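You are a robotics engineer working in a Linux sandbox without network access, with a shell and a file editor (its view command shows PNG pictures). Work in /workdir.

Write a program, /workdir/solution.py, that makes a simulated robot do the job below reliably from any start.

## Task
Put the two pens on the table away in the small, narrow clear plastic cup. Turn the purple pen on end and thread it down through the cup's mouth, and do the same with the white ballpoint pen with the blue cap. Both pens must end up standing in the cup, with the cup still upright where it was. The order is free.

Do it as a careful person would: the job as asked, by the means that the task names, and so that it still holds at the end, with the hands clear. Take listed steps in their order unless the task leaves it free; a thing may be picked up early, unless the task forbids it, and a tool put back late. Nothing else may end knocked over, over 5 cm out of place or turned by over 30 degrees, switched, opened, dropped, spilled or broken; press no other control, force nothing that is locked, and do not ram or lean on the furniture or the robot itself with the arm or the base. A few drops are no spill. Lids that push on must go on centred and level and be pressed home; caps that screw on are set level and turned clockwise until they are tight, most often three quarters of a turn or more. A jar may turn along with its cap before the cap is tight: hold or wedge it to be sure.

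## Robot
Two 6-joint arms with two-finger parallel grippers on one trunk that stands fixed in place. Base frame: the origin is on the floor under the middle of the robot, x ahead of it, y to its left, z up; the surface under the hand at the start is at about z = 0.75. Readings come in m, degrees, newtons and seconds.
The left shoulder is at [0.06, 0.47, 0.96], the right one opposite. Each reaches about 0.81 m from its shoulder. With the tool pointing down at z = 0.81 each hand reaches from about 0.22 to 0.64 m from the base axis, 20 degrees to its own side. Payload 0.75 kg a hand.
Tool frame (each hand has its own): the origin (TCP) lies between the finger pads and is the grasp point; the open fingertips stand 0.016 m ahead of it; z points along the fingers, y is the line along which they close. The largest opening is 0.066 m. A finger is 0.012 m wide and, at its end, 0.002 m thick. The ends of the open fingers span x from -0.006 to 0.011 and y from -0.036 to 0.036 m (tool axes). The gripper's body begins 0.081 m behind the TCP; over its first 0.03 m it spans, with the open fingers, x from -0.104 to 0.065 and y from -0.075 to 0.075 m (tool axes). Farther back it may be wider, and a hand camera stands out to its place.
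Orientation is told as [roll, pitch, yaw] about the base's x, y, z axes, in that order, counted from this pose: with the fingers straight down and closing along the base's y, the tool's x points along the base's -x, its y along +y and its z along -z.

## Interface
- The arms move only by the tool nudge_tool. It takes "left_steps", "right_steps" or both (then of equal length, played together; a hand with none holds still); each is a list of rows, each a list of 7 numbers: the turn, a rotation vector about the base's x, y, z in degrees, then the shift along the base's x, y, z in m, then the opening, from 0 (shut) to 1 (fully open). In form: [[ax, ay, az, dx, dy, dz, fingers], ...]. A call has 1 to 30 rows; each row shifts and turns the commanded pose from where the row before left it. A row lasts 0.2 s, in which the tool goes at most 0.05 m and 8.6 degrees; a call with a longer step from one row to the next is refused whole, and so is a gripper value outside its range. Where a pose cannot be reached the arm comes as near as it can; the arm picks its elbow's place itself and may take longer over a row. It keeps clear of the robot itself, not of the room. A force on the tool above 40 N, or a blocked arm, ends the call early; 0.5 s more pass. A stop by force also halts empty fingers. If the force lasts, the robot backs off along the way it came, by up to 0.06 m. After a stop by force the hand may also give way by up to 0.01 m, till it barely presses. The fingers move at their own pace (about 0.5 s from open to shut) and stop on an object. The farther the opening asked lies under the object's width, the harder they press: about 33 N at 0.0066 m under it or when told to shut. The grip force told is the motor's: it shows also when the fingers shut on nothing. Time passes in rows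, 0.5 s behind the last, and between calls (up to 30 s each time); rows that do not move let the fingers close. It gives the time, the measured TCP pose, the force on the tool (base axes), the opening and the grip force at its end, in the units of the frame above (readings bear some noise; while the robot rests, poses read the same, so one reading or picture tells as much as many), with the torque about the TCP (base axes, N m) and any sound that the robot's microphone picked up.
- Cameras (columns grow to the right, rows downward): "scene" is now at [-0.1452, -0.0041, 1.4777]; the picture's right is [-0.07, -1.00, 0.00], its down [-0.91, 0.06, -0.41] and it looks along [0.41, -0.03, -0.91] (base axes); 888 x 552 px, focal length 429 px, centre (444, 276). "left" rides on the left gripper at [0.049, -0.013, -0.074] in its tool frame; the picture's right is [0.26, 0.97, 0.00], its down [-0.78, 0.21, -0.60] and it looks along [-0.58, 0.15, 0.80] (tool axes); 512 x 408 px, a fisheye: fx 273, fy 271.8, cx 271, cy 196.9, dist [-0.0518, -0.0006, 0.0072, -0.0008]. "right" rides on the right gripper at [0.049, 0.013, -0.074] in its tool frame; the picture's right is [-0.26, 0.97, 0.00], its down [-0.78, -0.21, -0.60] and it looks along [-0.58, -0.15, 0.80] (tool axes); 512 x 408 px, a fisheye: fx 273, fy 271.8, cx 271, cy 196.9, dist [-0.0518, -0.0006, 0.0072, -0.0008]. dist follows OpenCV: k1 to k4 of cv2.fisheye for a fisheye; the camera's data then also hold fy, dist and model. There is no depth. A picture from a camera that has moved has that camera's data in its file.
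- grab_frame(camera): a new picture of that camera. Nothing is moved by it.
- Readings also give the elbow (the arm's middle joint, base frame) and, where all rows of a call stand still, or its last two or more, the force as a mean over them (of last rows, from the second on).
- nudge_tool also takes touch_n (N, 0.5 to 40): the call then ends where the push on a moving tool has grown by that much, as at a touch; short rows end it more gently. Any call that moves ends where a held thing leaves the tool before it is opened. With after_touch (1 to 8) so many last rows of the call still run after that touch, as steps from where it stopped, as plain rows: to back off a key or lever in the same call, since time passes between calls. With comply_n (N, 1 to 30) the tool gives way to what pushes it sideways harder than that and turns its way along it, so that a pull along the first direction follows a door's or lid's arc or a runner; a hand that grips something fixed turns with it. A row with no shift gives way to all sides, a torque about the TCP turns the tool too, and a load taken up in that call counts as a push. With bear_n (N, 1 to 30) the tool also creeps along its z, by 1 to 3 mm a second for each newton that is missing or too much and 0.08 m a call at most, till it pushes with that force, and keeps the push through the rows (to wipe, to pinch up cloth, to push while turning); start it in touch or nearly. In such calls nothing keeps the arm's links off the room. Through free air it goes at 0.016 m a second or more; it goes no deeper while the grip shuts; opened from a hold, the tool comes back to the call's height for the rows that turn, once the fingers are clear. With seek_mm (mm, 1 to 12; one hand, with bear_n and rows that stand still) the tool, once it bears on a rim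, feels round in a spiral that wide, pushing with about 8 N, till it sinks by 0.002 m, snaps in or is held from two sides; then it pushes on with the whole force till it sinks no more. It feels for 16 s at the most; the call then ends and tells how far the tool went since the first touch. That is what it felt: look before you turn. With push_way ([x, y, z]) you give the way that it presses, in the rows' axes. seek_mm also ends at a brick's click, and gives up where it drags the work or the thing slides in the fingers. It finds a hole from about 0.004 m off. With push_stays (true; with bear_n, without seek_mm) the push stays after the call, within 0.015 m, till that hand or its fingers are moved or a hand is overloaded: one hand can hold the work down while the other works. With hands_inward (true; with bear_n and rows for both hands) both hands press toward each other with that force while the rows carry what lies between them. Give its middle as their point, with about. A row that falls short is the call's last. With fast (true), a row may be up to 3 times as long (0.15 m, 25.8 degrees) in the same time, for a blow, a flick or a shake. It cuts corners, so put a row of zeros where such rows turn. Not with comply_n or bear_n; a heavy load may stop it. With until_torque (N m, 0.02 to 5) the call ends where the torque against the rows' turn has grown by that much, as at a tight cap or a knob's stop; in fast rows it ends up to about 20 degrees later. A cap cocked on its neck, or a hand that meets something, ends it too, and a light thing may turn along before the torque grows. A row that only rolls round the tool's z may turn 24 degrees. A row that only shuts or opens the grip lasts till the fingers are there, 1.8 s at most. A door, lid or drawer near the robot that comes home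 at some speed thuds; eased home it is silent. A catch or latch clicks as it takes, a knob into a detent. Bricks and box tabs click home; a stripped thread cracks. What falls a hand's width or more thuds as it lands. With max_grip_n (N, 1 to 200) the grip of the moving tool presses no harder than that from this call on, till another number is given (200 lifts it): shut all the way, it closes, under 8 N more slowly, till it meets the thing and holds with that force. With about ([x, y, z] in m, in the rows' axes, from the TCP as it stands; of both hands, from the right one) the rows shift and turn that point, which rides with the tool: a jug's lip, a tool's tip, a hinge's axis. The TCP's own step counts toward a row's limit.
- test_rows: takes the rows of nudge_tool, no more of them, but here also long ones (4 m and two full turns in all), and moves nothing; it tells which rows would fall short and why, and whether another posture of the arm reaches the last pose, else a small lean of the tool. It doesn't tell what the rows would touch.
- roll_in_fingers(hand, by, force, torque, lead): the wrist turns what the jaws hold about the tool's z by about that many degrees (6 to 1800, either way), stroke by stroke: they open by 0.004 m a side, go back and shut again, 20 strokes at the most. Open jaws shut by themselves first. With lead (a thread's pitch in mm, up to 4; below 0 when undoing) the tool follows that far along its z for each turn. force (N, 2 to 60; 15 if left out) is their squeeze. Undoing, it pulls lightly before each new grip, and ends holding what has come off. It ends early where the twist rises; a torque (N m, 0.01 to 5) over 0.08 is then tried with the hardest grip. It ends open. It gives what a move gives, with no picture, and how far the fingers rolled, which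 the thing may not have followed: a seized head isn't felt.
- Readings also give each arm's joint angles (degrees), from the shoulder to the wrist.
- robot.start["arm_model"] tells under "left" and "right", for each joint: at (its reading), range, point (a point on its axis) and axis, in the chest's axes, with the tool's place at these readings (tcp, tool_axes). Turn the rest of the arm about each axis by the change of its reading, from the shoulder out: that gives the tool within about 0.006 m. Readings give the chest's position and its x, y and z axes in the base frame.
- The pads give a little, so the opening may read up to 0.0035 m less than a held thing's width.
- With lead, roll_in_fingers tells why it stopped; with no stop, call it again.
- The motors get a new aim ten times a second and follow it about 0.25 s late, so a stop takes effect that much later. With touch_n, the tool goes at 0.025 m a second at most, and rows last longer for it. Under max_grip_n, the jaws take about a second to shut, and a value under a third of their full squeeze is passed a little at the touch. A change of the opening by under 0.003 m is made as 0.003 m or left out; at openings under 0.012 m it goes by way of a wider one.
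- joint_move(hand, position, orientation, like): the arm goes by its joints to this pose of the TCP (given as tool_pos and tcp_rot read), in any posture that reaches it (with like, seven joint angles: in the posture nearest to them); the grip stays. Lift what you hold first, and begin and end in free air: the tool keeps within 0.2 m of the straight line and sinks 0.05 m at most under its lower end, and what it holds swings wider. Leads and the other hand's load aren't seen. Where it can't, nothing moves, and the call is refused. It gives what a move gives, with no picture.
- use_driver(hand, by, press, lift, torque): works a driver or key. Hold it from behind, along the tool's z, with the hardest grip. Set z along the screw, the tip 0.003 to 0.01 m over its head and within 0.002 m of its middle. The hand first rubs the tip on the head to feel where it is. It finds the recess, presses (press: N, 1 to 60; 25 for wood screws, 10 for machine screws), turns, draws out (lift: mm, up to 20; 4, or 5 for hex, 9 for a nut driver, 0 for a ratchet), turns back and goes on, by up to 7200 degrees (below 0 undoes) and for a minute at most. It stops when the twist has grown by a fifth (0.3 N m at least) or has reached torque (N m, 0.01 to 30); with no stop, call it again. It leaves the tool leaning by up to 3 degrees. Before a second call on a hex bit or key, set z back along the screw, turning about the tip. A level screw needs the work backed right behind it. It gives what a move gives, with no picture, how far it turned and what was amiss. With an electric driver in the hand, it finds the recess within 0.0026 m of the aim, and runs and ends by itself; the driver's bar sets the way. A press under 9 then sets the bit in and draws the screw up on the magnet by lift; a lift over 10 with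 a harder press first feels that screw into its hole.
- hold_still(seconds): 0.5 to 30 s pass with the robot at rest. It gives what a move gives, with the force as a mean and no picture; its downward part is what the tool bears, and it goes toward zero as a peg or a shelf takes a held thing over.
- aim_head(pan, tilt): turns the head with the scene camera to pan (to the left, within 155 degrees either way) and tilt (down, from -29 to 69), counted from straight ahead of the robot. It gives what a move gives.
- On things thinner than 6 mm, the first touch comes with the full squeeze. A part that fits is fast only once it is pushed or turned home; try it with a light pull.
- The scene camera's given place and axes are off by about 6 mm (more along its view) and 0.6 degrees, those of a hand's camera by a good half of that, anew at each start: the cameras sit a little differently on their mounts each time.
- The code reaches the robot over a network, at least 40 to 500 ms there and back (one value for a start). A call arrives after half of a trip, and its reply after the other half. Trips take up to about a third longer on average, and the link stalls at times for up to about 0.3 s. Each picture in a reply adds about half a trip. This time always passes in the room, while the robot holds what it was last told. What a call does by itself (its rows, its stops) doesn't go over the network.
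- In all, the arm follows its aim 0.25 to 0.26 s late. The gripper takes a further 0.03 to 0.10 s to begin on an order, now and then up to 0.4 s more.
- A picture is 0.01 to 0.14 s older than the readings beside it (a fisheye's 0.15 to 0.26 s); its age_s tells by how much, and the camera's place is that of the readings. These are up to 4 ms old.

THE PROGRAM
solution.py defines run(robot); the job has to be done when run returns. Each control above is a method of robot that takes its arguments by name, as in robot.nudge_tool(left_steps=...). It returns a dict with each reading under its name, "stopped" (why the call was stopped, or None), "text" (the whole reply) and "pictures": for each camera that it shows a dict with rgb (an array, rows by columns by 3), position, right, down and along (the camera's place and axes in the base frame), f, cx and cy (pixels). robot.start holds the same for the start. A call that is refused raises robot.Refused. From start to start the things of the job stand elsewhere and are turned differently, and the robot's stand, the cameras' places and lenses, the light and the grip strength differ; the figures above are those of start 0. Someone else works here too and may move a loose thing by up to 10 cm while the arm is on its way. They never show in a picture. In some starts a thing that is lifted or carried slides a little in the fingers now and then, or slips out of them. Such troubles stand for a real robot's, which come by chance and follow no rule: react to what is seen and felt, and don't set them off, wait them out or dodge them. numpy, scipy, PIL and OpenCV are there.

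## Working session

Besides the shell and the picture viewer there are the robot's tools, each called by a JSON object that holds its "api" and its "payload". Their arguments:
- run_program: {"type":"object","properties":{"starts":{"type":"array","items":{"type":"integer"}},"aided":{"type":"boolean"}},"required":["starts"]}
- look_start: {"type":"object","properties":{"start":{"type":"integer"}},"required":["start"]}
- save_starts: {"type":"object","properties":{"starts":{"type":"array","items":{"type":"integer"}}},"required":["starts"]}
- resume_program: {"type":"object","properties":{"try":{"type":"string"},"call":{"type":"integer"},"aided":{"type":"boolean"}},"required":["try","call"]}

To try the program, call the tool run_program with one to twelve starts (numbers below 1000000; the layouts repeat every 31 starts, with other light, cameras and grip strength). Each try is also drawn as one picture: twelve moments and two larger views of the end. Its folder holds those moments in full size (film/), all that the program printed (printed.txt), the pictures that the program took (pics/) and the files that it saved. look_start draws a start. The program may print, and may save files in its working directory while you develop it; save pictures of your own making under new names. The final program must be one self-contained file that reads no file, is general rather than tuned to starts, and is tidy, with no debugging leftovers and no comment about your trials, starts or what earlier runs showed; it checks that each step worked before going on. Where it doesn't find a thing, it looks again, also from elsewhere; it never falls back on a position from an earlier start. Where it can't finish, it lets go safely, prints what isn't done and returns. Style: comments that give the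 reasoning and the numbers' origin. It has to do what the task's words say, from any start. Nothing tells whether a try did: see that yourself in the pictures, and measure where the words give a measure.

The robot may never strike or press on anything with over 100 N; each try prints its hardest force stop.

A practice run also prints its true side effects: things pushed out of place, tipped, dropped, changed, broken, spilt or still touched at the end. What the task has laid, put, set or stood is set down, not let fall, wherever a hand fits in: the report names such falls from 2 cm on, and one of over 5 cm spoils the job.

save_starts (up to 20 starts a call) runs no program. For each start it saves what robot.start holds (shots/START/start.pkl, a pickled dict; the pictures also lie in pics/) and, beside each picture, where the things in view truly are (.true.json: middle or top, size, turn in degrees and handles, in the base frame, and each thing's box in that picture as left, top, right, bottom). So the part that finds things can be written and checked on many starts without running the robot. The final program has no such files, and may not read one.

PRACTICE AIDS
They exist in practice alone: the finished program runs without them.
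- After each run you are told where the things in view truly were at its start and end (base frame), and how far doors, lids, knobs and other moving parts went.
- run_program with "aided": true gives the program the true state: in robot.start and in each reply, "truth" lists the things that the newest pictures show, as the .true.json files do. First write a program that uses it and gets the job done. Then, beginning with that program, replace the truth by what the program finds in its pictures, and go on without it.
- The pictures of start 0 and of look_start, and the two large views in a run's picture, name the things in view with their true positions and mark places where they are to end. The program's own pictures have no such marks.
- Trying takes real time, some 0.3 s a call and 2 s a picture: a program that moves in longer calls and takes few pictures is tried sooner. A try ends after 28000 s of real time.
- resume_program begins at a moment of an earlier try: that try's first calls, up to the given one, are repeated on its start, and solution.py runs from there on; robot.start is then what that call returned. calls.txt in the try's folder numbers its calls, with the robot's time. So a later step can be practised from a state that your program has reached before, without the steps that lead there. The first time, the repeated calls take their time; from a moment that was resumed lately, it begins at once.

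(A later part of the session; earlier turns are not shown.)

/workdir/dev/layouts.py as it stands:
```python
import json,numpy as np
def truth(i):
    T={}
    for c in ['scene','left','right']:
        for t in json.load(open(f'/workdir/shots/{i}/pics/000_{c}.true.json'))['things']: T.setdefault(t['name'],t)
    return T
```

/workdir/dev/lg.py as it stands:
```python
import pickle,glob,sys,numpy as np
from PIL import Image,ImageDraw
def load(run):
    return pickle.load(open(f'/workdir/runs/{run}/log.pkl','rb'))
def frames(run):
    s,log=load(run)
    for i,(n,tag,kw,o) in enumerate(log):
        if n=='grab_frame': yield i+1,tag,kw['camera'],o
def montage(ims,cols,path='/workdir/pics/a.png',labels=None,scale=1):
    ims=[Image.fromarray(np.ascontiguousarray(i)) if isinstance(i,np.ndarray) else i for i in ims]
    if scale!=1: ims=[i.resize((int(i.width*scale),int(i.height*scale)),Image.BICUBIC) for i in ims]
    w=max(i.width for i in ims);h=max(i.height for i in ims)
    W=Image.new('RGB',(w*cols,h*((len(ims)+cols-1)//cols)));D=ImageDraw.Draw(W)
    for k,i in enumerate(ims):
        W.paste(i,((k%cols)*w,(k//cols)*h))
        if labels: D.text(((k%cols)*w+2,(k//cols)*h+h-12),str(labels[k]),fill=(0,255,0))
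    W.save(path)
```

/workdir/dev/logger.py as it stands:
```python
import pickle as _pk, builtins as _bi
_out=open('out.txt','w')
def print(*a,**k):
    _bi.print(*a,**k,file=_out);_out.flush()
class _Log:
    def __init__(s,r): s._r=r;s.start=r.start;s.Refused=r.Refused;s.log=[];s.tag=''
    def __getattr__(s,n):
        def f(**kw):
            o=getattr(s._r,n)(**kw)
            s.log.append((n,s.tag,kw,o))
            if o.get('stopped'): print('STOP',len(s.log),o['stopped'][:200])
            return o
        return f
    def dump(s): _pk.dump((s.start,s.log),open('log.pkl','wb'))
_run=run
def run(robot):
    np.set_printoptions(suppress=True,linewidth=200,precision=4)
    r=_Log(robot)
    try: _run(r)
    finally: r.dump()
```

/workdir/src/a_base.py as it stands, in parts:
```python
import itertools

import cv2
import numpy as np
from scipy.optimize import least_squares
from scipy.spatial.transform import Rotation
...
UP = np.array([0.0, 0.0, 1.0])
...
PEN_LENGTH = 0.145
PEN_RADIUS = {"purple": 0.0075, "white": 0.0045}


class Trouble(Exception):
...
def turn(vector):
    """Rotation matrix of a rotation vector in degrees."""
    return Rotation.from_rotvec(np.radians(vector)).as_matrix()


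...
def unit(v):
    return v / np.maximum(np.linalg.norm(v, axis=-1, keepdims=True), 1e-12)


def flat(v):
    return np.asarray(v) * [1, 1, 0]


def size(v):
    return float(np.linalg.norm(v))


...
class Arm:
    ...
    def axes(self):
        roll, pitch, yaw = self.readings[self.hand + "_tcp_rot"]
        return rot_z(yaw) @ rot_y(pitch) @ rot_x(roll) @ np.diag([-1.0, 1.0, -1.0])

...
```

View /workdir/pics/a.png

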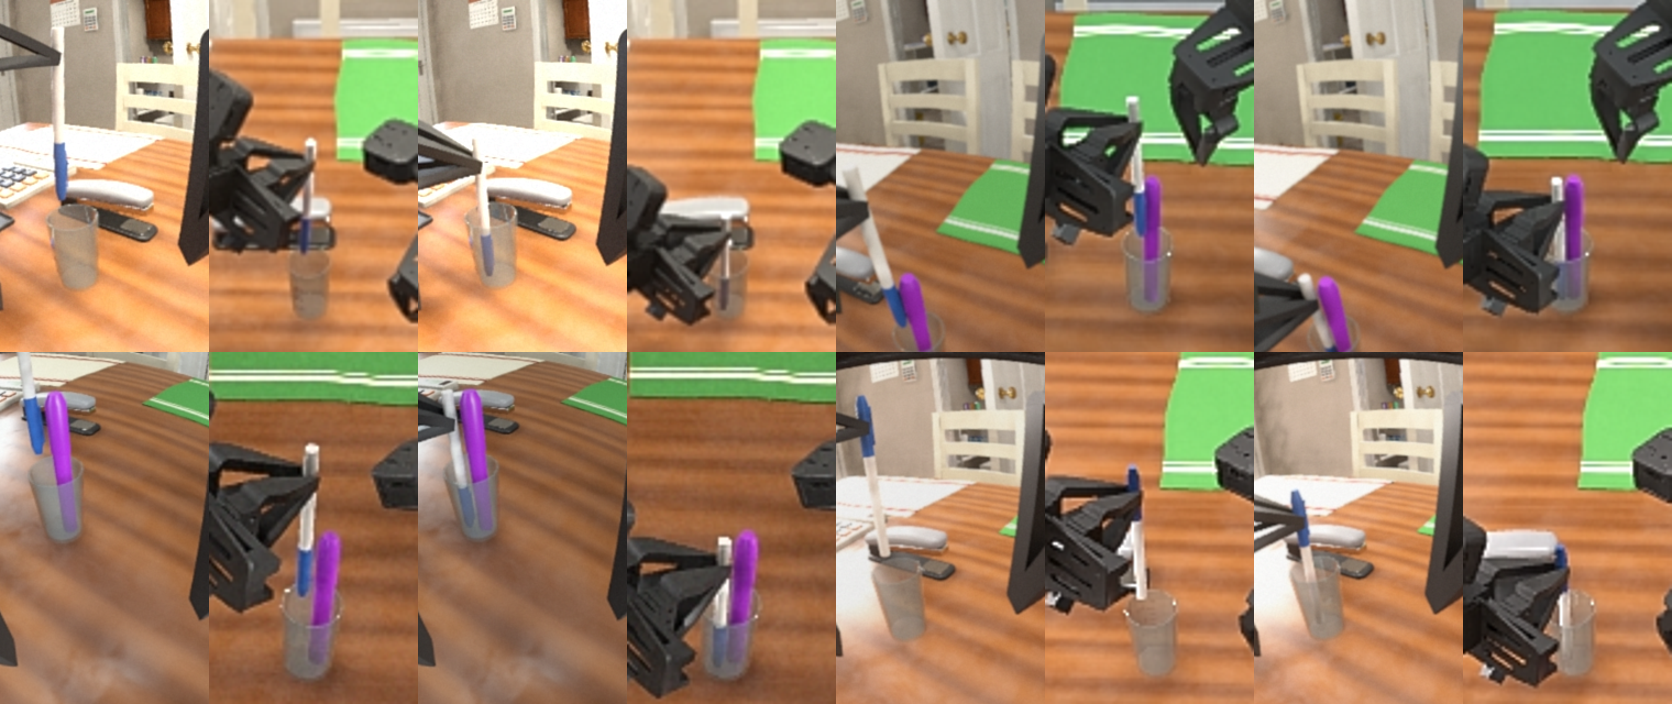

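```bash
cd /workdir
cat > src/b_vision.py <<'EOF'


# ---------------------------------------------------------------- pictures
class View:
    """A picture with its camera, and the colour measures that the things are found by."""

    def __init__(self, picture):
        self.lens = picture
        self.position = np.array(picture["position"], float)
        u, _, vt = np.linalg.svd(np.column_stack([picture[k] for k in ("right", "down", "along")]))
        self.axes = u @ vt
        rgb = picture["rgb"].astype(np.float32)
        red, green, blue = cv2.split(cv2.GaussianBlur(rgb, (0, 0), 0.6))

        def excess(a, b):  # ratios hold in any light; the 20 calms the grain in the dark
            return (a - b) / (a + b + 20)

        self.warm = excess(red, blue)       # wood has 0.3 to 0.5; the cup's grey walls take some away
        self.purple = np.minimum(excess(blue, green), excess(red, green))
        self.blue = np.minimum(excess(blue, red), 2 * np.minimum(excess(blue, green), excess(green, red) + 0.1))
        self.white = np.log(np.minimum(np.minimum(red, green), blue) + 20)
        self.light = np.log(green + 20)
        # The robot is dark and has no colour; so has the rim of the fisheye's picture.
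        top = np.maximum(np.maximum(red, green), blue)
        self.hidden = ((top < 0.42 * np.median(top[self.warm > 0.15]) + 10) & (np.abs(self.warm) < 0.14)
                       & (self.purple < 0.08)).astype(np.float32)

    def moved(self, shift, twist):
        other = copy.copy(self)
        other.position, other.axes = self.position + shift, turn(twist) @ self.axes
        return other

    def bend(self, angle):
        return angle * np.polyval([*self.lens["dist"][::-1], 1.0], angle ** 2)

    def project(self, points):
        v = (points - self.position) @ self.axes
        if self.lens.get("model") == "fisheye":
            r = np.maximum(np.hypot(v[..., 0], v[..., 1]), 1e-9)
            scale = self.bend(np.minimum(np.arctan2(r, v[..., 2]), 1.6)) / r
        else:
            scale = 1 / np.maximum(v[..., 2], 1e-6)
        focal = [self.lens["f"], self.lens.get("fy", self.lens["f"])]
        return v[..., :2] * scale[..., None] * focal + [self.lens["cx"], self.lens["cy"]]

    def on_level(self, pixels, height):
        """Where the rays through these pixels meet the level plane at this height."""
        m = (pixels - [self.lens["cx"], self.lens["cy"]]) / [self.lens["f"], self.lens.get("fy", self.lens["f"])]
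        r = np.maximum(np.linalg.norm(m, axis=-1, keepdims=True), 1e-9)
        angle = np.arctan(r)
        if self.lens.get("model") == "fisheye":
            angles = np.linspace(0, 1.6, 400)
            angle = np.interp(r, self.bend(angles), angles)
        rays = np.concatenate([m / r * np.sin(angle), np.cos(angle)], -1) @ self.axes.T
        return self.position + rays * (height - self.position[2]) / np.minimum(rays[..., 2:], -1e-6)

    def pixel_size(self, point):
        return size(point - self.position) / self.lens["f"]


def sample(image, pixels, outside=0.0):
    """The image's values at these pixels, of any array shape."""
    order = [pixels[..., 1] - 0.5, pixels[..., 0] - 0.5]  # a pixel's middle lies at its index + 0.5
    return ndimage.map_coordinates(image, order, order=1, cval=outside)


# ---------------------------------------------------------------- the cup
def cup_outline(eye, foot, count):
    """Points of the cup's outline as seen from eye, and the same points a little farther out.

    Also returns the part of the rim that lies inside the outline."""
    to_eye = eye - foot
    near = unit(flat(to_eye))
    across = np.cross(UP, near)
    # The cone's sides are seen where its surface is tangent to the line of sight.
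    slope = (CUP_RIM - CUP_FOOT) / CUP_HEIGHT
    edge = np.arccos(min(0.97, (CUP_FOOT + slope * to_eye[2]) / size(to_eye[:2])))

    def ring(angles, height):
        out = np.cos(angles)[:, None] * near + np.sin(angles)[:, None] * across
        height = np.broadcast_to(height, angles.shape)[:, None]
        return foot + height * UP + (CUP_FOOT + slope * height) * out, out

    steps = (np.arange(count) + 0.5) / count
    parts = [ring(edge * (2 * steps - 1), 0.0), ring(edge + (2 * np.pi - 2 * edge) * steps, CUP_HEIGHT),
             ring(np.full(count, edge), CUP_HEIGHT * steps), ring(np.full(count, -edge), CUP_HEIGHT * steps),
             ring(edge * (2 * steps - 1), CUP_HEIGHT)]
    points, outward = (np.concatenate(p) for p in zip(*parts))
    tangents = np.cross(UP, outward)
    tangents[2 * count:4 * count] = UP + slope * outward[2 * count:4 * count]
    return points, outward, tangents


def cup_pixels(view, foot, count):
    """Pixels of the outline (four parts of count each) and of the near rim, with outward normals."""
    points, outward, tangents = cup_outline(view.position, foot, count)
    pixels = view.project(points)
    along = unit(view.project(points + 1e-4 * tangents) - pixels)
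    normals = along[:, ::-1] * [1, -1]
    normals *= np.sign(np.sum(normals * (view.project(points + 1e-4 * outward) - pixels), -1, keepdims=True))
    return pixels, normals


def cup_edge(view, pixels, normals, reach):
    """0 to 1: how much the picture looks like the cup's edge here. Inside it is greyer, but as light."""
    inner, outer = pixels - reach * normals, pixels + reach * normals
    warm_in, warm_out = sample(view.warm, inner), sample(view.warm, outer)
    step = np.maximum(warm_out - warm_in, 0) / (np.maximum(warm_out, 0) + 0.1)
    as_light = np.clip(2.5 - np.abs(sample(view.light, inner) - sample(view.light, outer)) / 0.2, 0, 1)
    return step / (step + 0.1) * as_light * (sample(view.purple, inner) < 0.08)
EOF
python3 - <<'EOF'
import re
p='/workdir/src/a_base.py';s=open(p).read()
s=s.replace("import itertools\n","import copy\nimport itertools\n").replace("from scipy.optimize","from scipy import ndimage\nfrom scipy.optimize")
s=s.replace('PEN_RADIUS = {"purple": 0.0075, "white": 0.0045}\n','PEN_RADIUS = {"purple": 0.0075, "white": 0.0045}\nCUP_HEIGHT, CUP_RIM, CUP_FOOT = 0.075, 0.023, 0.018\n')
open(p,'w').write(s)
EOF
cat > dev/v.py <<'EOF'
import glob
for f in sorted(glob.glob('/workdir/src/[ab]_*.py')): exec(compile(open(f).read(),f,'exec'))
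from lg import *
from layouts import truth
np.set_printoptions(precision=1,suppress=True,linewidth=200)
NAME={'purple':'gel pen','white':'ballpoint pen','cup':'water measure'}
def shot(i): return pickle.load(open(f'/workdir/shots/{i}/start.pkl','rb'))
EOF
cd dev; python3 -c "
from v import *
ims=[]
for r,tag,cam in [('007_start1','cup white','right'),('007_start28','cup white','right'),('007_start14','cup purple','left'),('007_start5','cup purple','left')]:
    o=[f[3] for f in frames(r) if f[1]==tag and f[2]==cam][0];V=View(o['pictures'][cam]);c=[t for t in o['truth'] if t['name']=='water measure'][0]['centre']
    x,y=V.project(np.array(c)).astype(int);sl=np.s_[y-70:y+70,x-55:x+55]
    g=lambda a:np.repeat(np.clip(a,0,255).astype(np.uint8)[...,None],3,2)
    ims+=[o['pictures'][cam]['rgb'][sl],g(V.warm[sl]*500),g((V.white[sl]-4)*160)]
montage(ims,6,scale=2.4)
" && echo ok
```

```text
ok
```

```bash
cd /workdir && ls -la . src dev runs && cat src/a_base.py
```

```text
.:
total 52
drwxr-xr-x  8 agent agent  4096 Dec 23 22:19 .
drwxr-xr-x 22 root  root   4096 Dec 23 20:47 ..
drwxr-xr-x  2 agent agent  4096 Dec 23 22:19 dev
drwxr-xr-x  2 agent agent  4096 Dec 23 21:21 pics
drwxr-xr-x 11 agent agent  4096 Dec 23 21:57 runs
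drwxr-xr-x 42 agent agent  4096 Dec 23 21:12 shots
-rw-r--r--  1 agent agent 12639 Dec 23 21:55 solution.py
drwxr-xr-x  2 agent agent  4096 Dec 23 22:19 src
drwxr-xr-x  3 agent agent  4096 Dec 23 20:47 start0

dev:
total 44
drwxr-xr-x 2 agent agent 4096 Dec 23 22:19 .
drwxr-xr-x 8 agent agent 4096 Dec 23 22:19 ..
-rw-r--r-- 1 agent agent 2056 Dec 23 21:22 camfit.py
-rw-r--r-- 1 agent agent  862 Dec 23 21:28 e2.py
-rw-r--r-- 1 agent agent 3462 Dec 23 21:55 e3.py
-rw-r--r-- 1 agent agent 1648 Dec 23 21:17 kin.py
-rw-r--r-- 1 agent agent  215 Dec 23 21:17 layouts.py
-rw-r--r-- 1 agent agent  876 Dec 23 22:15 lg.py
-rw-r--r-- 1 agent agent  673 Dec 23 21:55 logger.py
-rw-r--r-- 1 agent agent 2191 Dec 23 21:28 mv.py
-rw-r--r-- 1 agent agent  357 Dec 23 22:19 v.py

runs:
total 44
drwxr-xr-x 11 agent agent 4096 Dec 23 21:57 .
drwxr-xr-x  8 agent agent 4096 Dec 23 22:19 ..
drwxr-xr-x  4 agent agent 4096 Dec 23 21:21 003_start0
drwxr-xr-x  4 agent agent 4096 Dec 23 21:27 004_start3
drwxr-xr-x  4 agent agent 4096 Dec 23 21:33 005_start3
drwxr-xr-x  4 agent agent 4096 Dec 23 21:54 006_start2
drwxr-xr-x  4 agent agent 4096 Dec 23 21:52 006_start5
drwxr-xr-x  4 agent agent 4096 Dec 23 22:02 007_start1
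drwxr-xr-x  4 agent agent 4096 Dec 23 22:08 007_start14
drwxr-xr-x  4 agent agent 4096 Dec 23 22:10 007_start28
drwxr-xr-x  4 agent agent 4096 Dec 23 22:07 007_start5

src:
total 28
drwxr-xr-x 2 agent agent 4096 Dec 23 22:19 .
drwxr-xr-x 8 agent agent 4096 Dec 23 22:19 ..
-rw-r--r-- 1 agent agent 8594 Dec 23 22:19 a_base.py
-rw-r--r-- 1 agent agent 5647 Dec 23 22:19 b_vision.py
import copy
import itertools

import cv2
import numpy as np
from scipy import ndimage
from scipy.optimize import least_squares
from scipy.spatial.transform import Rotation

# ---------------------------------------------------------------- measures (m, degrees, N)
TABLE = 0.75
UP = np.array([0.0, 0.0, 1.0])
HANDS = ("left", "right")
FULL_GAP = 0.066          # the gripper's largest opening
FINGER_AHEAD = 0.016      # fingertips ahead of the TCP
PEN_LENGTH = 0.145
PEN_RADIUS = {"purple": 0.0075, "white": 0.0045}
CUP_HEIGHT, CUP_RIM, CUP_FOOT = 0.075, 0.023, 0.018


class Trouble(Exception):
    """A step did not work; the job looks again and starts that pen anew."""


# ---------------------------------------------------------------- geometry
def turn(vector):
    """Rotation matrix of a rotation vector in degrees."""
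    return Rotation.from_rotvec(np.radians(vector)).as_matrix()


def rotvec(matrix):
    return np.degrees(Rotation.from_matrix(matrix).as_rotvec())


def rot_x(deg):
    c, s = np.cos(np.radians(deg)), np.sin(np.radians(deg))
    return np.array([[1, 0, 0], [0, c, -s], [0, s, c]])


def rot_y(deg):
    c, s = np.cos(np.radians(deg)), np.sin(np.radians(deg))
    return np.array([[c, 0, s], [0, 1, 0], [-s, 0, c]])


def rot_z(deg):
    c, s = np.cos(np.radians(deg)), np.sin(np.radians(deg))
    return np.array([[c, -s, 0], [s, c, 0], [0, 0, 1]])


def unit(v):
    return v / np.maximum(np.linalg.norm(v, axis=-1, keepdims=True), 1e-12)


def flat(v):
    return np.asarray(v) * [1, 1, 0]


def size(v):
    return float(np.linalg.norm(v))


def bearing(v):
    return float(np.degrees(np.arctan2(v[1], v[0])))


def heading(deg):
    return rot_z(deg)[:, 0]


def angle_between(a, b):
    return float(np.degrees(np.arccos(np.clip(unit(a) @ unit(b), -1, 1))))


def swing(a, b):
    """The shortest rotation that takes direction a to direction b."""
    return turn(unit(np.cross(a, b)) * angle_between(a, b))


def pointing(azimuth, down):
    """Tool axes for fingers that point along azimuth, so far below level, and close level."""
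    return rot_z(azimuth) @ rot_y(down + 90)


def segment_distance(points, a, b):
    t = np.clip((points - a) @ (b - a) / ((b - a) @ (b - a)), 0, 1)
    return np.linalg.norm(points - a - t[..., None] * (b - a), axis=-1)


# ---------------------------------------------------------------- arm kinematics
# Link lengths and joint ranges are those of robot.start["arm_model"]; its third joint is fixed
# and is left out. The left arm's waist and roll joints count the other way round.
SHOULDER = {"left": np.array([0.06, 0.47, 0.96]), "right": np.array([0.06, -0.47, 0.96])}
MIRROR = {"left": -1, "right": 1}
UPPER_ARM, FOREARM, WRIST_TO_TCP = np.array([0.06, 0.0, 0.3]), 0.3, 0.2
JOINT_LOW = np.array([-175, -104, 2, -175, -105, -175.0])
JOINT_HIGH = np.array([175, 70, 178, 175, 126, 175.0])


def forward(hand, q):
    """TCP place and tool axes at these joint angles."""
    m = MIRROR[hand]
    axes = rot_z(m * q[0]) @ rot_y(q[1])
    elbow = SHOULDER[hand] + axes @ UPPER_ARM
    axes = axes @ rot_y(q[2] - 90)
    wrist = elbow + FOREARM * axes[:, 0]
    axes = axes @ rot_x(m * q[3]) @ rot_y(q[4]) @ rot_x(m * q[5]) @ rot_y(90)
    return wrist + WRIST_TO_TCP * axes[:, 2], axes


def inverse(hand, place, axes):
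    """Joint angles with the elbow up and the forearm rolled by under 90 degrees, or None."""
    m = MIRROR[hand]
    wrist = place - WRIST_TO_TCP * axes[:, 2] - SHOULDER[hand]
    upper = size(UPPER_ARM)
    cos_bend = (wrist @ wrist - upper ** 2 - FOREARM ** 2) / (2 * upper * FOREARM)
    if abs(cos_bend) > 1:
        return None
    bend, crank = np.arccos(cos_bend), np.arctan2(UPPER_ARM[0], UPPER_ARM[2])
    lean = np.arctan2(size(wrist[:2]), wrist[2]) - np.arctan2(FOREARM * np.sin(bend), upper + FOREARM * cos_bend)
    shoulder, elbow = np.degrees([lean - crank, bend + crank])
    rest = (rot_z(bearing(wrist)) @ rot_y(shoulder + elbow - 90)).T @ axes @ rot_y(-90)
    roll = (np.degrees(np.arctan2(rest[1, 0], -rest[2, 0])) + 90) % 180 - 90
    rest = rot_x(-roll) @ rest
    pitch, spin = np.degrees([np.arctan2(-rest[2, 0], rest[0, 0]), np.arctan2(-rest[1, 2], rest[1, 1])])
    q = np.array([m * bearing(wrist), shoulder, elbow, m * roll, pitch, m * spin])
    return q if np.all(q >= JOINT_LOW) and np.all(q <= JOINT_HIGH) else None


def stretch(hand, place, axes):
    """Distance from shoulder to wrist; the straight arm has 0.606."""
    return size(place - WRIST_TO_TCP * axes[:, 2] - SHOULDER[hand])


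# ---------------------------------------------------------------- one arm
class Arm:
    """Keeps book of the commanded pose, which the rows of nudge_tool count from."""

    def __init__(self, robot, hand, readings):
        self.robot, self.hand, self.readings = robot, hand, readings
        self.aim, self.aim_axes = self.place, self.axes
        self.opening = min(1.0, self.gap / FULL_GAP)

    @property
    def place(self):
        return np.array(self.readings[self.hand + "_tool_pos"])

    @property
    def axes(self):
        roll, pitch, yaw = self.readings[self.hand + "_tcp_rot"]
        return rot_z(yaw) @ rot_y(pitch) @ rot_x(roll) @ np.diag([-1.0, 1.0, -1.0])

    @property
    def gap(self):
        return self.readings[self.hand + "_finger_gap"]

    @property
    def force(self):
        return np.array(self.readings[self.hand + "_force"])

    def play(self, poses, rest=0, **options):
        """Go through these (place, axes) poses, one a row; returns why it stopped, or None."""
        poses = poses + [poses[-1]] * rest
        for first in range(0, len(poses), 30):
            rows = []
            for place, axes in poses[first:first + 30]:
                rows.append([*map(float, rotvec(axes @ self.aim_axes.T)), *map(float, place - self.aim), self.opening])
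                self.aim, self.aim_axes = place, axes
            reply = self.robot.nudge_tool(**{self.hand + "_steps": rows}, **options)
            self.readings.update(reply)
            if reply["stopped"]:
                # After a stop the robot commands about the pose that it has got to.
                self.aim, self.aim_axes = self.place, self.axes
                return reply["stopped"]
        return None

    def line(self, place, axes=None, step=0.03, rest=0, **options):
        """Straight move with at most `step` and 6 degrees a row."""
        twist = np.zeros(3) if axes is None else rotvec(axes @ self.aim_axes.T)
        shift = place - self.aim
        n = int(max(size(shift) / step, size(twist) / 6)) + 1
        poses = [(self.aim + shift * k / n, turn(twist * k / n) @ self.aim_axes) for k in range(1, n + 1)]
        return self.play(poses, rest, **options)

    def joints_now(self):
        q = inverse(self.hand, self.aim, self.aim_axes)
        return q if q is not None else np.delete(np.array(self.readings[self.hand + "_joint angles"], float), 2)

    def sweep(self, postures, rest=0):
        """Move evenly in the joints through these postures: no joint runs into its end that way."""
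        poses, start = [], self.joints_now()
        for end in postures:
            fine = [forward(self.hand, start + (end - start) * t) for t in np.linspace(0, 1, 21)]
            # The fastest twentieth sets the pace: 0.035 m or 7.5 degrees a row.
            n = int(20 * max(max(size(b[0] - a[0]) / 0.035, size(rotvec(b[1] @ a[1].T)) / 7.5)
                             for a, b in zip(fine, fine[1:]))) + 1
            poses += [forward(self.hand, start + (end - start) * k / n) for k in range(1, n + 1)]
            start = end
        return self.play(poses, rest)

    def settle(self, place, axes, point=np.zeros(3), tolerance=0.0015, rounds=4):
        """Bring a point of the tool (tool axes) to where it would be at this pose, by the readings.

        Friction leaves the tool some millimetres off its command, so what is missing is added."""
        for _ in range(rounds):
            miss = place + axes @ point - self.place - self.axes @ point
            twist = rotvec(axes @ self.axes.T)
            if size(miss) < tolerance and size(twist) < 2:
                break
            new_axes = turn(0.7 * twist) @ self.aim_axes if size(twist) > 1 else self.aim_axes
            stopped = self.line(self.aim + miss + (self.aim_axes - new_axes) @ point, new_axes, 0.005, rest=1)
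            if stopped:
                return stopped
        return None

    def fingers(self, gap, rest=2, **options):
        self.opening = float(min(1.0, gap / FULL_GAP))
        return self.play([(self.aim, self.aim_axes)], rest, **options)
```

```bash
cd /workdir && cat src/b_vision.py && cat dev/e3.py && cat dev/logger.py dev/lg.py dev/v.py
```

```text
# ---------------------------------------------------------------- pictures
class View:
    """A picture with its camera, and the colour measures that the things are found by."""

    def __init__(self, picture):
        self.lens = picture
        self.position = np.array(picture["position"], float)
        u, _, vt = np.linalg.svd(np.column_stack([picture[k] for k in ("right", "down", "along")]))
        self.axes = u @ vt
        rgb = picture["rgb"].astype(np.float32)
        red, green, blue = cv2.split(cv2.GaussianBlur(rgb, (0, 0), 0.6))

        def excess(a, b):  # ratios hold in any light; the 20 calms the grain in the dark
            return (a - b) / (a + b + 20)

        self.warm = excess(red, blue)       # wood has 0.3 to 0.5; the cup's grey walls take some away
        self.purple = np.minimum(excess(blue, green), excess(red, green))
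        self.blue = np.minimum(excess(blue, red), 2 * np.minimum(excess(blue, green), excess(green, red) + 0.1))
        self.white = np.log(np.minimum(np.minimum(red, green), blue) + 20)
        self.light = np.log(green + 20)
        # The robot is dark and has no colour; so has the rim of the fisheye's picture.
        top = np.maximum(np.maximum(red, green), blue)
        self.hidden = ((top < 0.42 * np.median(top[self.warm > 0.15]) + 10) & (np.abs(self.warm) < 0.14)
                       & (self.purple < 0.08)).astype(np.float32)

    def moved(self, shift, twist):
        other = copy.copy(self)
        other.position, other.axes = self.position + shift, turn(twist) @ self.axes
        return other

    def bend(self, angle):
        return angle * np.polyval([*self.lens["dist"][::-1], 1.0], angle ** 2)

    def project(self, points):
        v = (points - self.position) @ self.axes
        if self.lens.get("model") == "fisheye":
            r = np.maximum(np.hypot(v[..., 0], v[..., 1]), 1e-9)
            scale = self.bend(np.minimum(np.arctan2(r, v[..., 2]), 1.6)) / r
        else:
            scale = 1 / np.maximum(v[..., 2], 1e-6)
        focal = [self.lens["f"], self.lens.get("fy", self.lens["f"])]
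        return v[..., :2] * scale[..., None] * focal + [self.lens["cx"], self.lens["cy"]]

    def on_level(self, pixels, height):
        """Where the rays through these pixels meet the level plane at this height."""
        m = (pixels - [self.lens["cx"], self.lens["cy"]]) / [self.lens["f"], self.lens.get("fy", self.lens["f"])]
        r = np.maximum(np.linalg.norm(m, axis=-1, keepdims=True), 1e-9)
        angle = np.arctan(r)
        if self.lens.get("model") == "fisheye":
            angles = np.linspace(0, 1.6, 400)
            angle = np.interp(r, self.bend(angles), angles)
        rays = np.concatenate([m / r * np.sin(angle), np.cos(angle)], -1) @ self.axes.T
        return self.position + rays * (height - self.position[2]) / np.minimum(rays[..., 2:], -1e-6)

    def pixel_size(self, point):
        return size(point - self.position) / self.lens["f"]


def sample(image, pixels, outside=0.0):
    """The image's values at these pixels, of any array shape."""
    order = [pixels[..., 1] - 0.5, pixels[..., 0] - 0.5]  # a pixel's middle lies at its index + 0.5
    return ndimage.map_coordinates(image, order, order=1, cval=outside)


# ---------------------------------------------------------------- the cup
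def cup_outline(eye, foot, count):
    """Points of the cup's outline as seen from eye, and the same points a little farther out.

    Also returns the part of the rim that lies inside the outline."""
    to_eye = eye - foot
    near = unit(flat(to_eye))
    across = np.cross(UP, near)
    # The cone's sides are seen where its surface is tangent to the line of sight.
    slope = (CUP_RIM - CUP_FOOT) / CUP_HEIGHT
    edge = np.arccos(min(0.97, (CUP_FOOT + slope * to_eye[2]) / size(to_eye[:2])))

    def ring(angles, height):
        out = np.cos(angles)[:, None] * near + np.sin(angles)[:, None] * across
        height = np.broadcast_to(height, angles.shape)[:, None]
        return foot + height * UP + (CUP_FOOT + slope * height) * out, out

    steps = (np.arange(count) + 0.5) / count
    parts = [ring(edge * (2 * steps - 1), 0.0), ring(edge + (2 * np.pi - 2 * edge) * steps, CUP_HEIGHT),
             ring(np.full(count, edge), CUP_HEIGHT * steps), ring(np.full(count, -edge), CUP_HEIGHT * steps),
             ring(edge * (2 * steps - 1), CUP_HEIGHT)]
    points, outward = (np.concatenate(p) for p in zip(*parts))
    tangents = np.cross(UP, outward)
    tangents[2 * count:4 * count] = UP + slope * outward[2 * count:4 * count]
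    return points, outward, tangents


def cup_pixels(view, foot, count):
    """Pixels of the outline (four parts of count each) and of the near rim, with outward normals."""
    points, outward, tangents = cup_outline(view.position, foot, count)
    pixels = view.project(points)
    along = unit(view.project(points + 1e-4 * tangents) - pixels)
    normals = along[:, ::-1] * [1, -1]
    normals *= np.sign(np.sum(normals * (view.project(points + 1e-4 * outward) - pixels), -1, keepdims=True))
    return pixels, normals


def cup_edge(view, pixels, normals, reach):
    """0 to 1: how much the picture looks like the cup's edge here. Inside it is greyer, but as light."""
    inner, outer = pixels - reach * normals, pixels + reach * normals
    warm_in, warm_out = sample(view.warm, inner), sample(view.warm, outer)
    step = np.maximum(warm_out - warm_in, 0) / (np.maximum(warm_out, 0) + 0.1)
    as_light = np.clip(2.5 - np.abs(sample(view.light, inner) - sample(view.light, outer)) / 0.2, 0, 1)
    return step / (step + 0.1) * as_light * (sample(view.purple, inner) < 0.08)
NAME={'purple':'gel pen','white':'ballpoint pen','cup':'water measure'}
def run(robot):
    rd=dict(robot.start);A={h:Arm(robot,h,rd) for h in HANDS};T={}
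    def look(cam,tag):
        robot.tag=tag;o=robot.grab_frame(camera=cam);rd.update(o);robot.tag=''
        for t in o['truth']: T[t['name']]=t
    def cen(k): return np.array(T[NAME[k]]['centre'])
    def show(tag): print(tag,*[(k,T[NAME[k]]['centre'],T[NAME[k]].get('tilt')) for k in NAME])
    def park(h): A[h].sweep([inverse(h,SHOULDER[h]+[.27,0,.05],pointing(0,90))])
    robot.aim_head(pan=0,tilt=50)
    for h in HANDS: park(h)
    look('scene','survey')
    order=[('purple','right','left'),('white','left','right')]
    if size(cen('white')-cen('cup'))<size(cen('purple')-cen('cup')): order=order[::-1]
    for n,(k,h,oh) in enumerate(order):
        a,ob=A[h],A[oh];r=PEN_RADIUS[k];best=None
        d=heading(T[NAME[k]]['yaw']+90)
        for e,th in itertools.product((1,-1),(10,5,15)):
            M=pointing(bearing(-e*d),90+th);p=cen(k)-.048*e*d-.012*M[:,2];p[2]=.767
            q=inverse(h,p,M);q2=inverse(h,p+.11*UP,M)
            if q is None or q2 is None: continue
            c=abs(th-10)*.002+max(0,stretch(h,p,M)-.53)+max(0,.16-size(p-cen('cup')))*.5+max(0,abs(q[5])-160)*.002
            if best is None or c<best[0]: best=c,p,M,q2,th
        c,p,M,q2,th=best
        a.opening=.55;qq=q2.copy();qq[1]-=15
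        a.sweep([qq,q2],rest=2);look(h,'hover1 '+k)
        a.line(p+.04*UP,M,.02);a.settle(p+.04*UP,M);look(h,'hover2 '+k)
        a.line(p+.010*UP,M,.01);f0=a.force[2]
        for i in range(12):
            a.line(a.aim-.0025*UP)
            if a.force[2]>f0+7: break
        print(k,'touch z',a.place[2],a.force,f0);a.line(a.aim+.002*UP);look(h,'down '+k)
        a.fingers(0,rest=6,max_grip_n=22);print('gap',a.gap)
        a.line(p+.11*UP,M,.02,rest=1);look(h,'held '+k);print('gap',a.gap)
        c=cen('cup');az=bearing(c-SHOULDER[h]);M=pointing(az,th);pi=flat(c)+(.75+.075+.025+.123)*UP-.012*heading(az)
        back=pi-.1*heading(az)+.04*UP
        qq=a.joints_now();qq[1]-=15
        a.sweep([qq,inverse(h,back-.04*heading(az),pointing(az,55)),inverse(h,back,M)])
        oa=bearing(c-SHOULDER[oh]);Mo=pointing(oa,70);po=flat(c)+.905*UP-.16*heading(oa)
        ob.opening=1.;ob.sweep([inverse(oh,po+.08*UP-.03*heading(oa),Mo),inverse(oh,po,Mo)],rest=2)
        look(oh,'cup '+k);look('scene','cup '+k)
        side=-.012*heading(az) if n else -.004*heading(az)
        pi=pi+side;a.line(pi,M,.02);a.settle(pi,M)
        for i in range(2):
            look(oh,'above '+k);look('scene','above '+k);show('above')
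            err=flat(c+side-cen(k))+(.75+.075+.02+.0725-cen(k)[2])*UP
            tl=T[NAME[k]]['tilt']-90;print('err',err,tl)
            pt=a.axes.T@(cen(k)-a.place);M=turn(np.cross(UP,heading(az))*tl)@a.axes
            pi=cen(k)+err-M@pt;a.line(a.aim+pi-a.place,M@a.axes.T@a.aim_axes,.01,rest=1);a.settle(pi,M,pt)
        look(h,'own '+k)
        for dz in (.03,.03,.028):
            pi=pi-dz*UP;a.line(a.aim-dz*UP,step=.006);a.settle(pi,M,pt,.002,2);look(oh,'in '+k);look('scene','in '+k);show('in')
        a.fingers(a.gap+.012,rest=4);look(oh,'released '+k);show('released')
        a.line(a.aim-.05*heading(az)+.01*UP,step=.01);a.line(a.aim+.12*UP-.03*heading(az));look(oh,'after '+k);show('after')
        a.sweep([inverse(h,back-.04*heading(az),pointing(az,55))]);park(h);ob.line(ob.aim+.1*UP-.03*heading(oa));park(oh);look('scene','survey')
import pickle as _pk, builtins as _bi
_out=open('out.txt','w')
def print(*a,**k):
    _bi.print(*a,**k,file=_out);_out.flush()
class _Log:
    def __init__(s,r): s._r=r;s.start=r.start;s.Refused=r.Refused;s.log=[];s.tag=''
    def __getattr__(s,n):
        def f(**kw):
            o=getattr(s._r,n)(**kw)
            s.log.append((n,s.tag,kw,o))
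            if o.get('stopped'): print('STOP',len(s.log),o['stopped'][:200])
            return o
        return f
    def dump(s): _pk.dump((s.start,s.log),open('log.pkl','wb'))
_run=run
def run(robot):
    np.set_printoptions(suppress=True,linewidth=200,precision=4)
    r=_Log(robot)
    try: _run(r)
    finally: r.dump()
import pickle,glob,sys,numpy as np
from PIL import Image,ImageDraw
def load(run):
    return pickle.load(open(f'/workdir/runs/{run}/log.pkl','rb'))
def frames(run):
    s,log=load(run)
    for i,(n,tag,kw,o) in enumerate(log):
        if n=='grab_frame': yield i+1,tag,kw['camera'],o
def montage(ims,cols,path='/workdir/pics/a.png',labels=None,scale=1):
    ims=[Image.fromarray(np.ascontiguousarray(i)) if isinstance(i,np.ndarray) else i for i in ims]
    if scale!=1: ims=[i.resize((int(i.width*scale),int(i.height*scale)),Image.BICUBIC) for i in ims]
    w=max(i.width for i in ims);h=max(i.height for i in ims)
    W=Image.new('RGB',(w*cols,h*((len(ims)+cols-1)//cols)));D=ImageDraw.Draw(W)
    for k,i in enumerate(ims):
        W.paste(i,((k%cols)*w,(k//cols)*h))
        if labels: D.text(((k%cols)*w+2,(k//cols)*h+h-12),str(labels[k]),fill=(0,255,0))
    W.save(path)
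import glob
for f in sorted(glob.glob('/workdir/src/[ab]_*.py')): exec(compile(open(f).read(),f,'exec'))
from lg import *
from layouts import truth
np.set_printoptions(precision=1,suppress=True,linewidth=200)
NAME={'purple':'gel pen','white':'ballpoint pen','cup':'water measure'}
def shot(i): return pickle.load(open(f'/workdir/shots/{i}/start.pkl','rb'))
```

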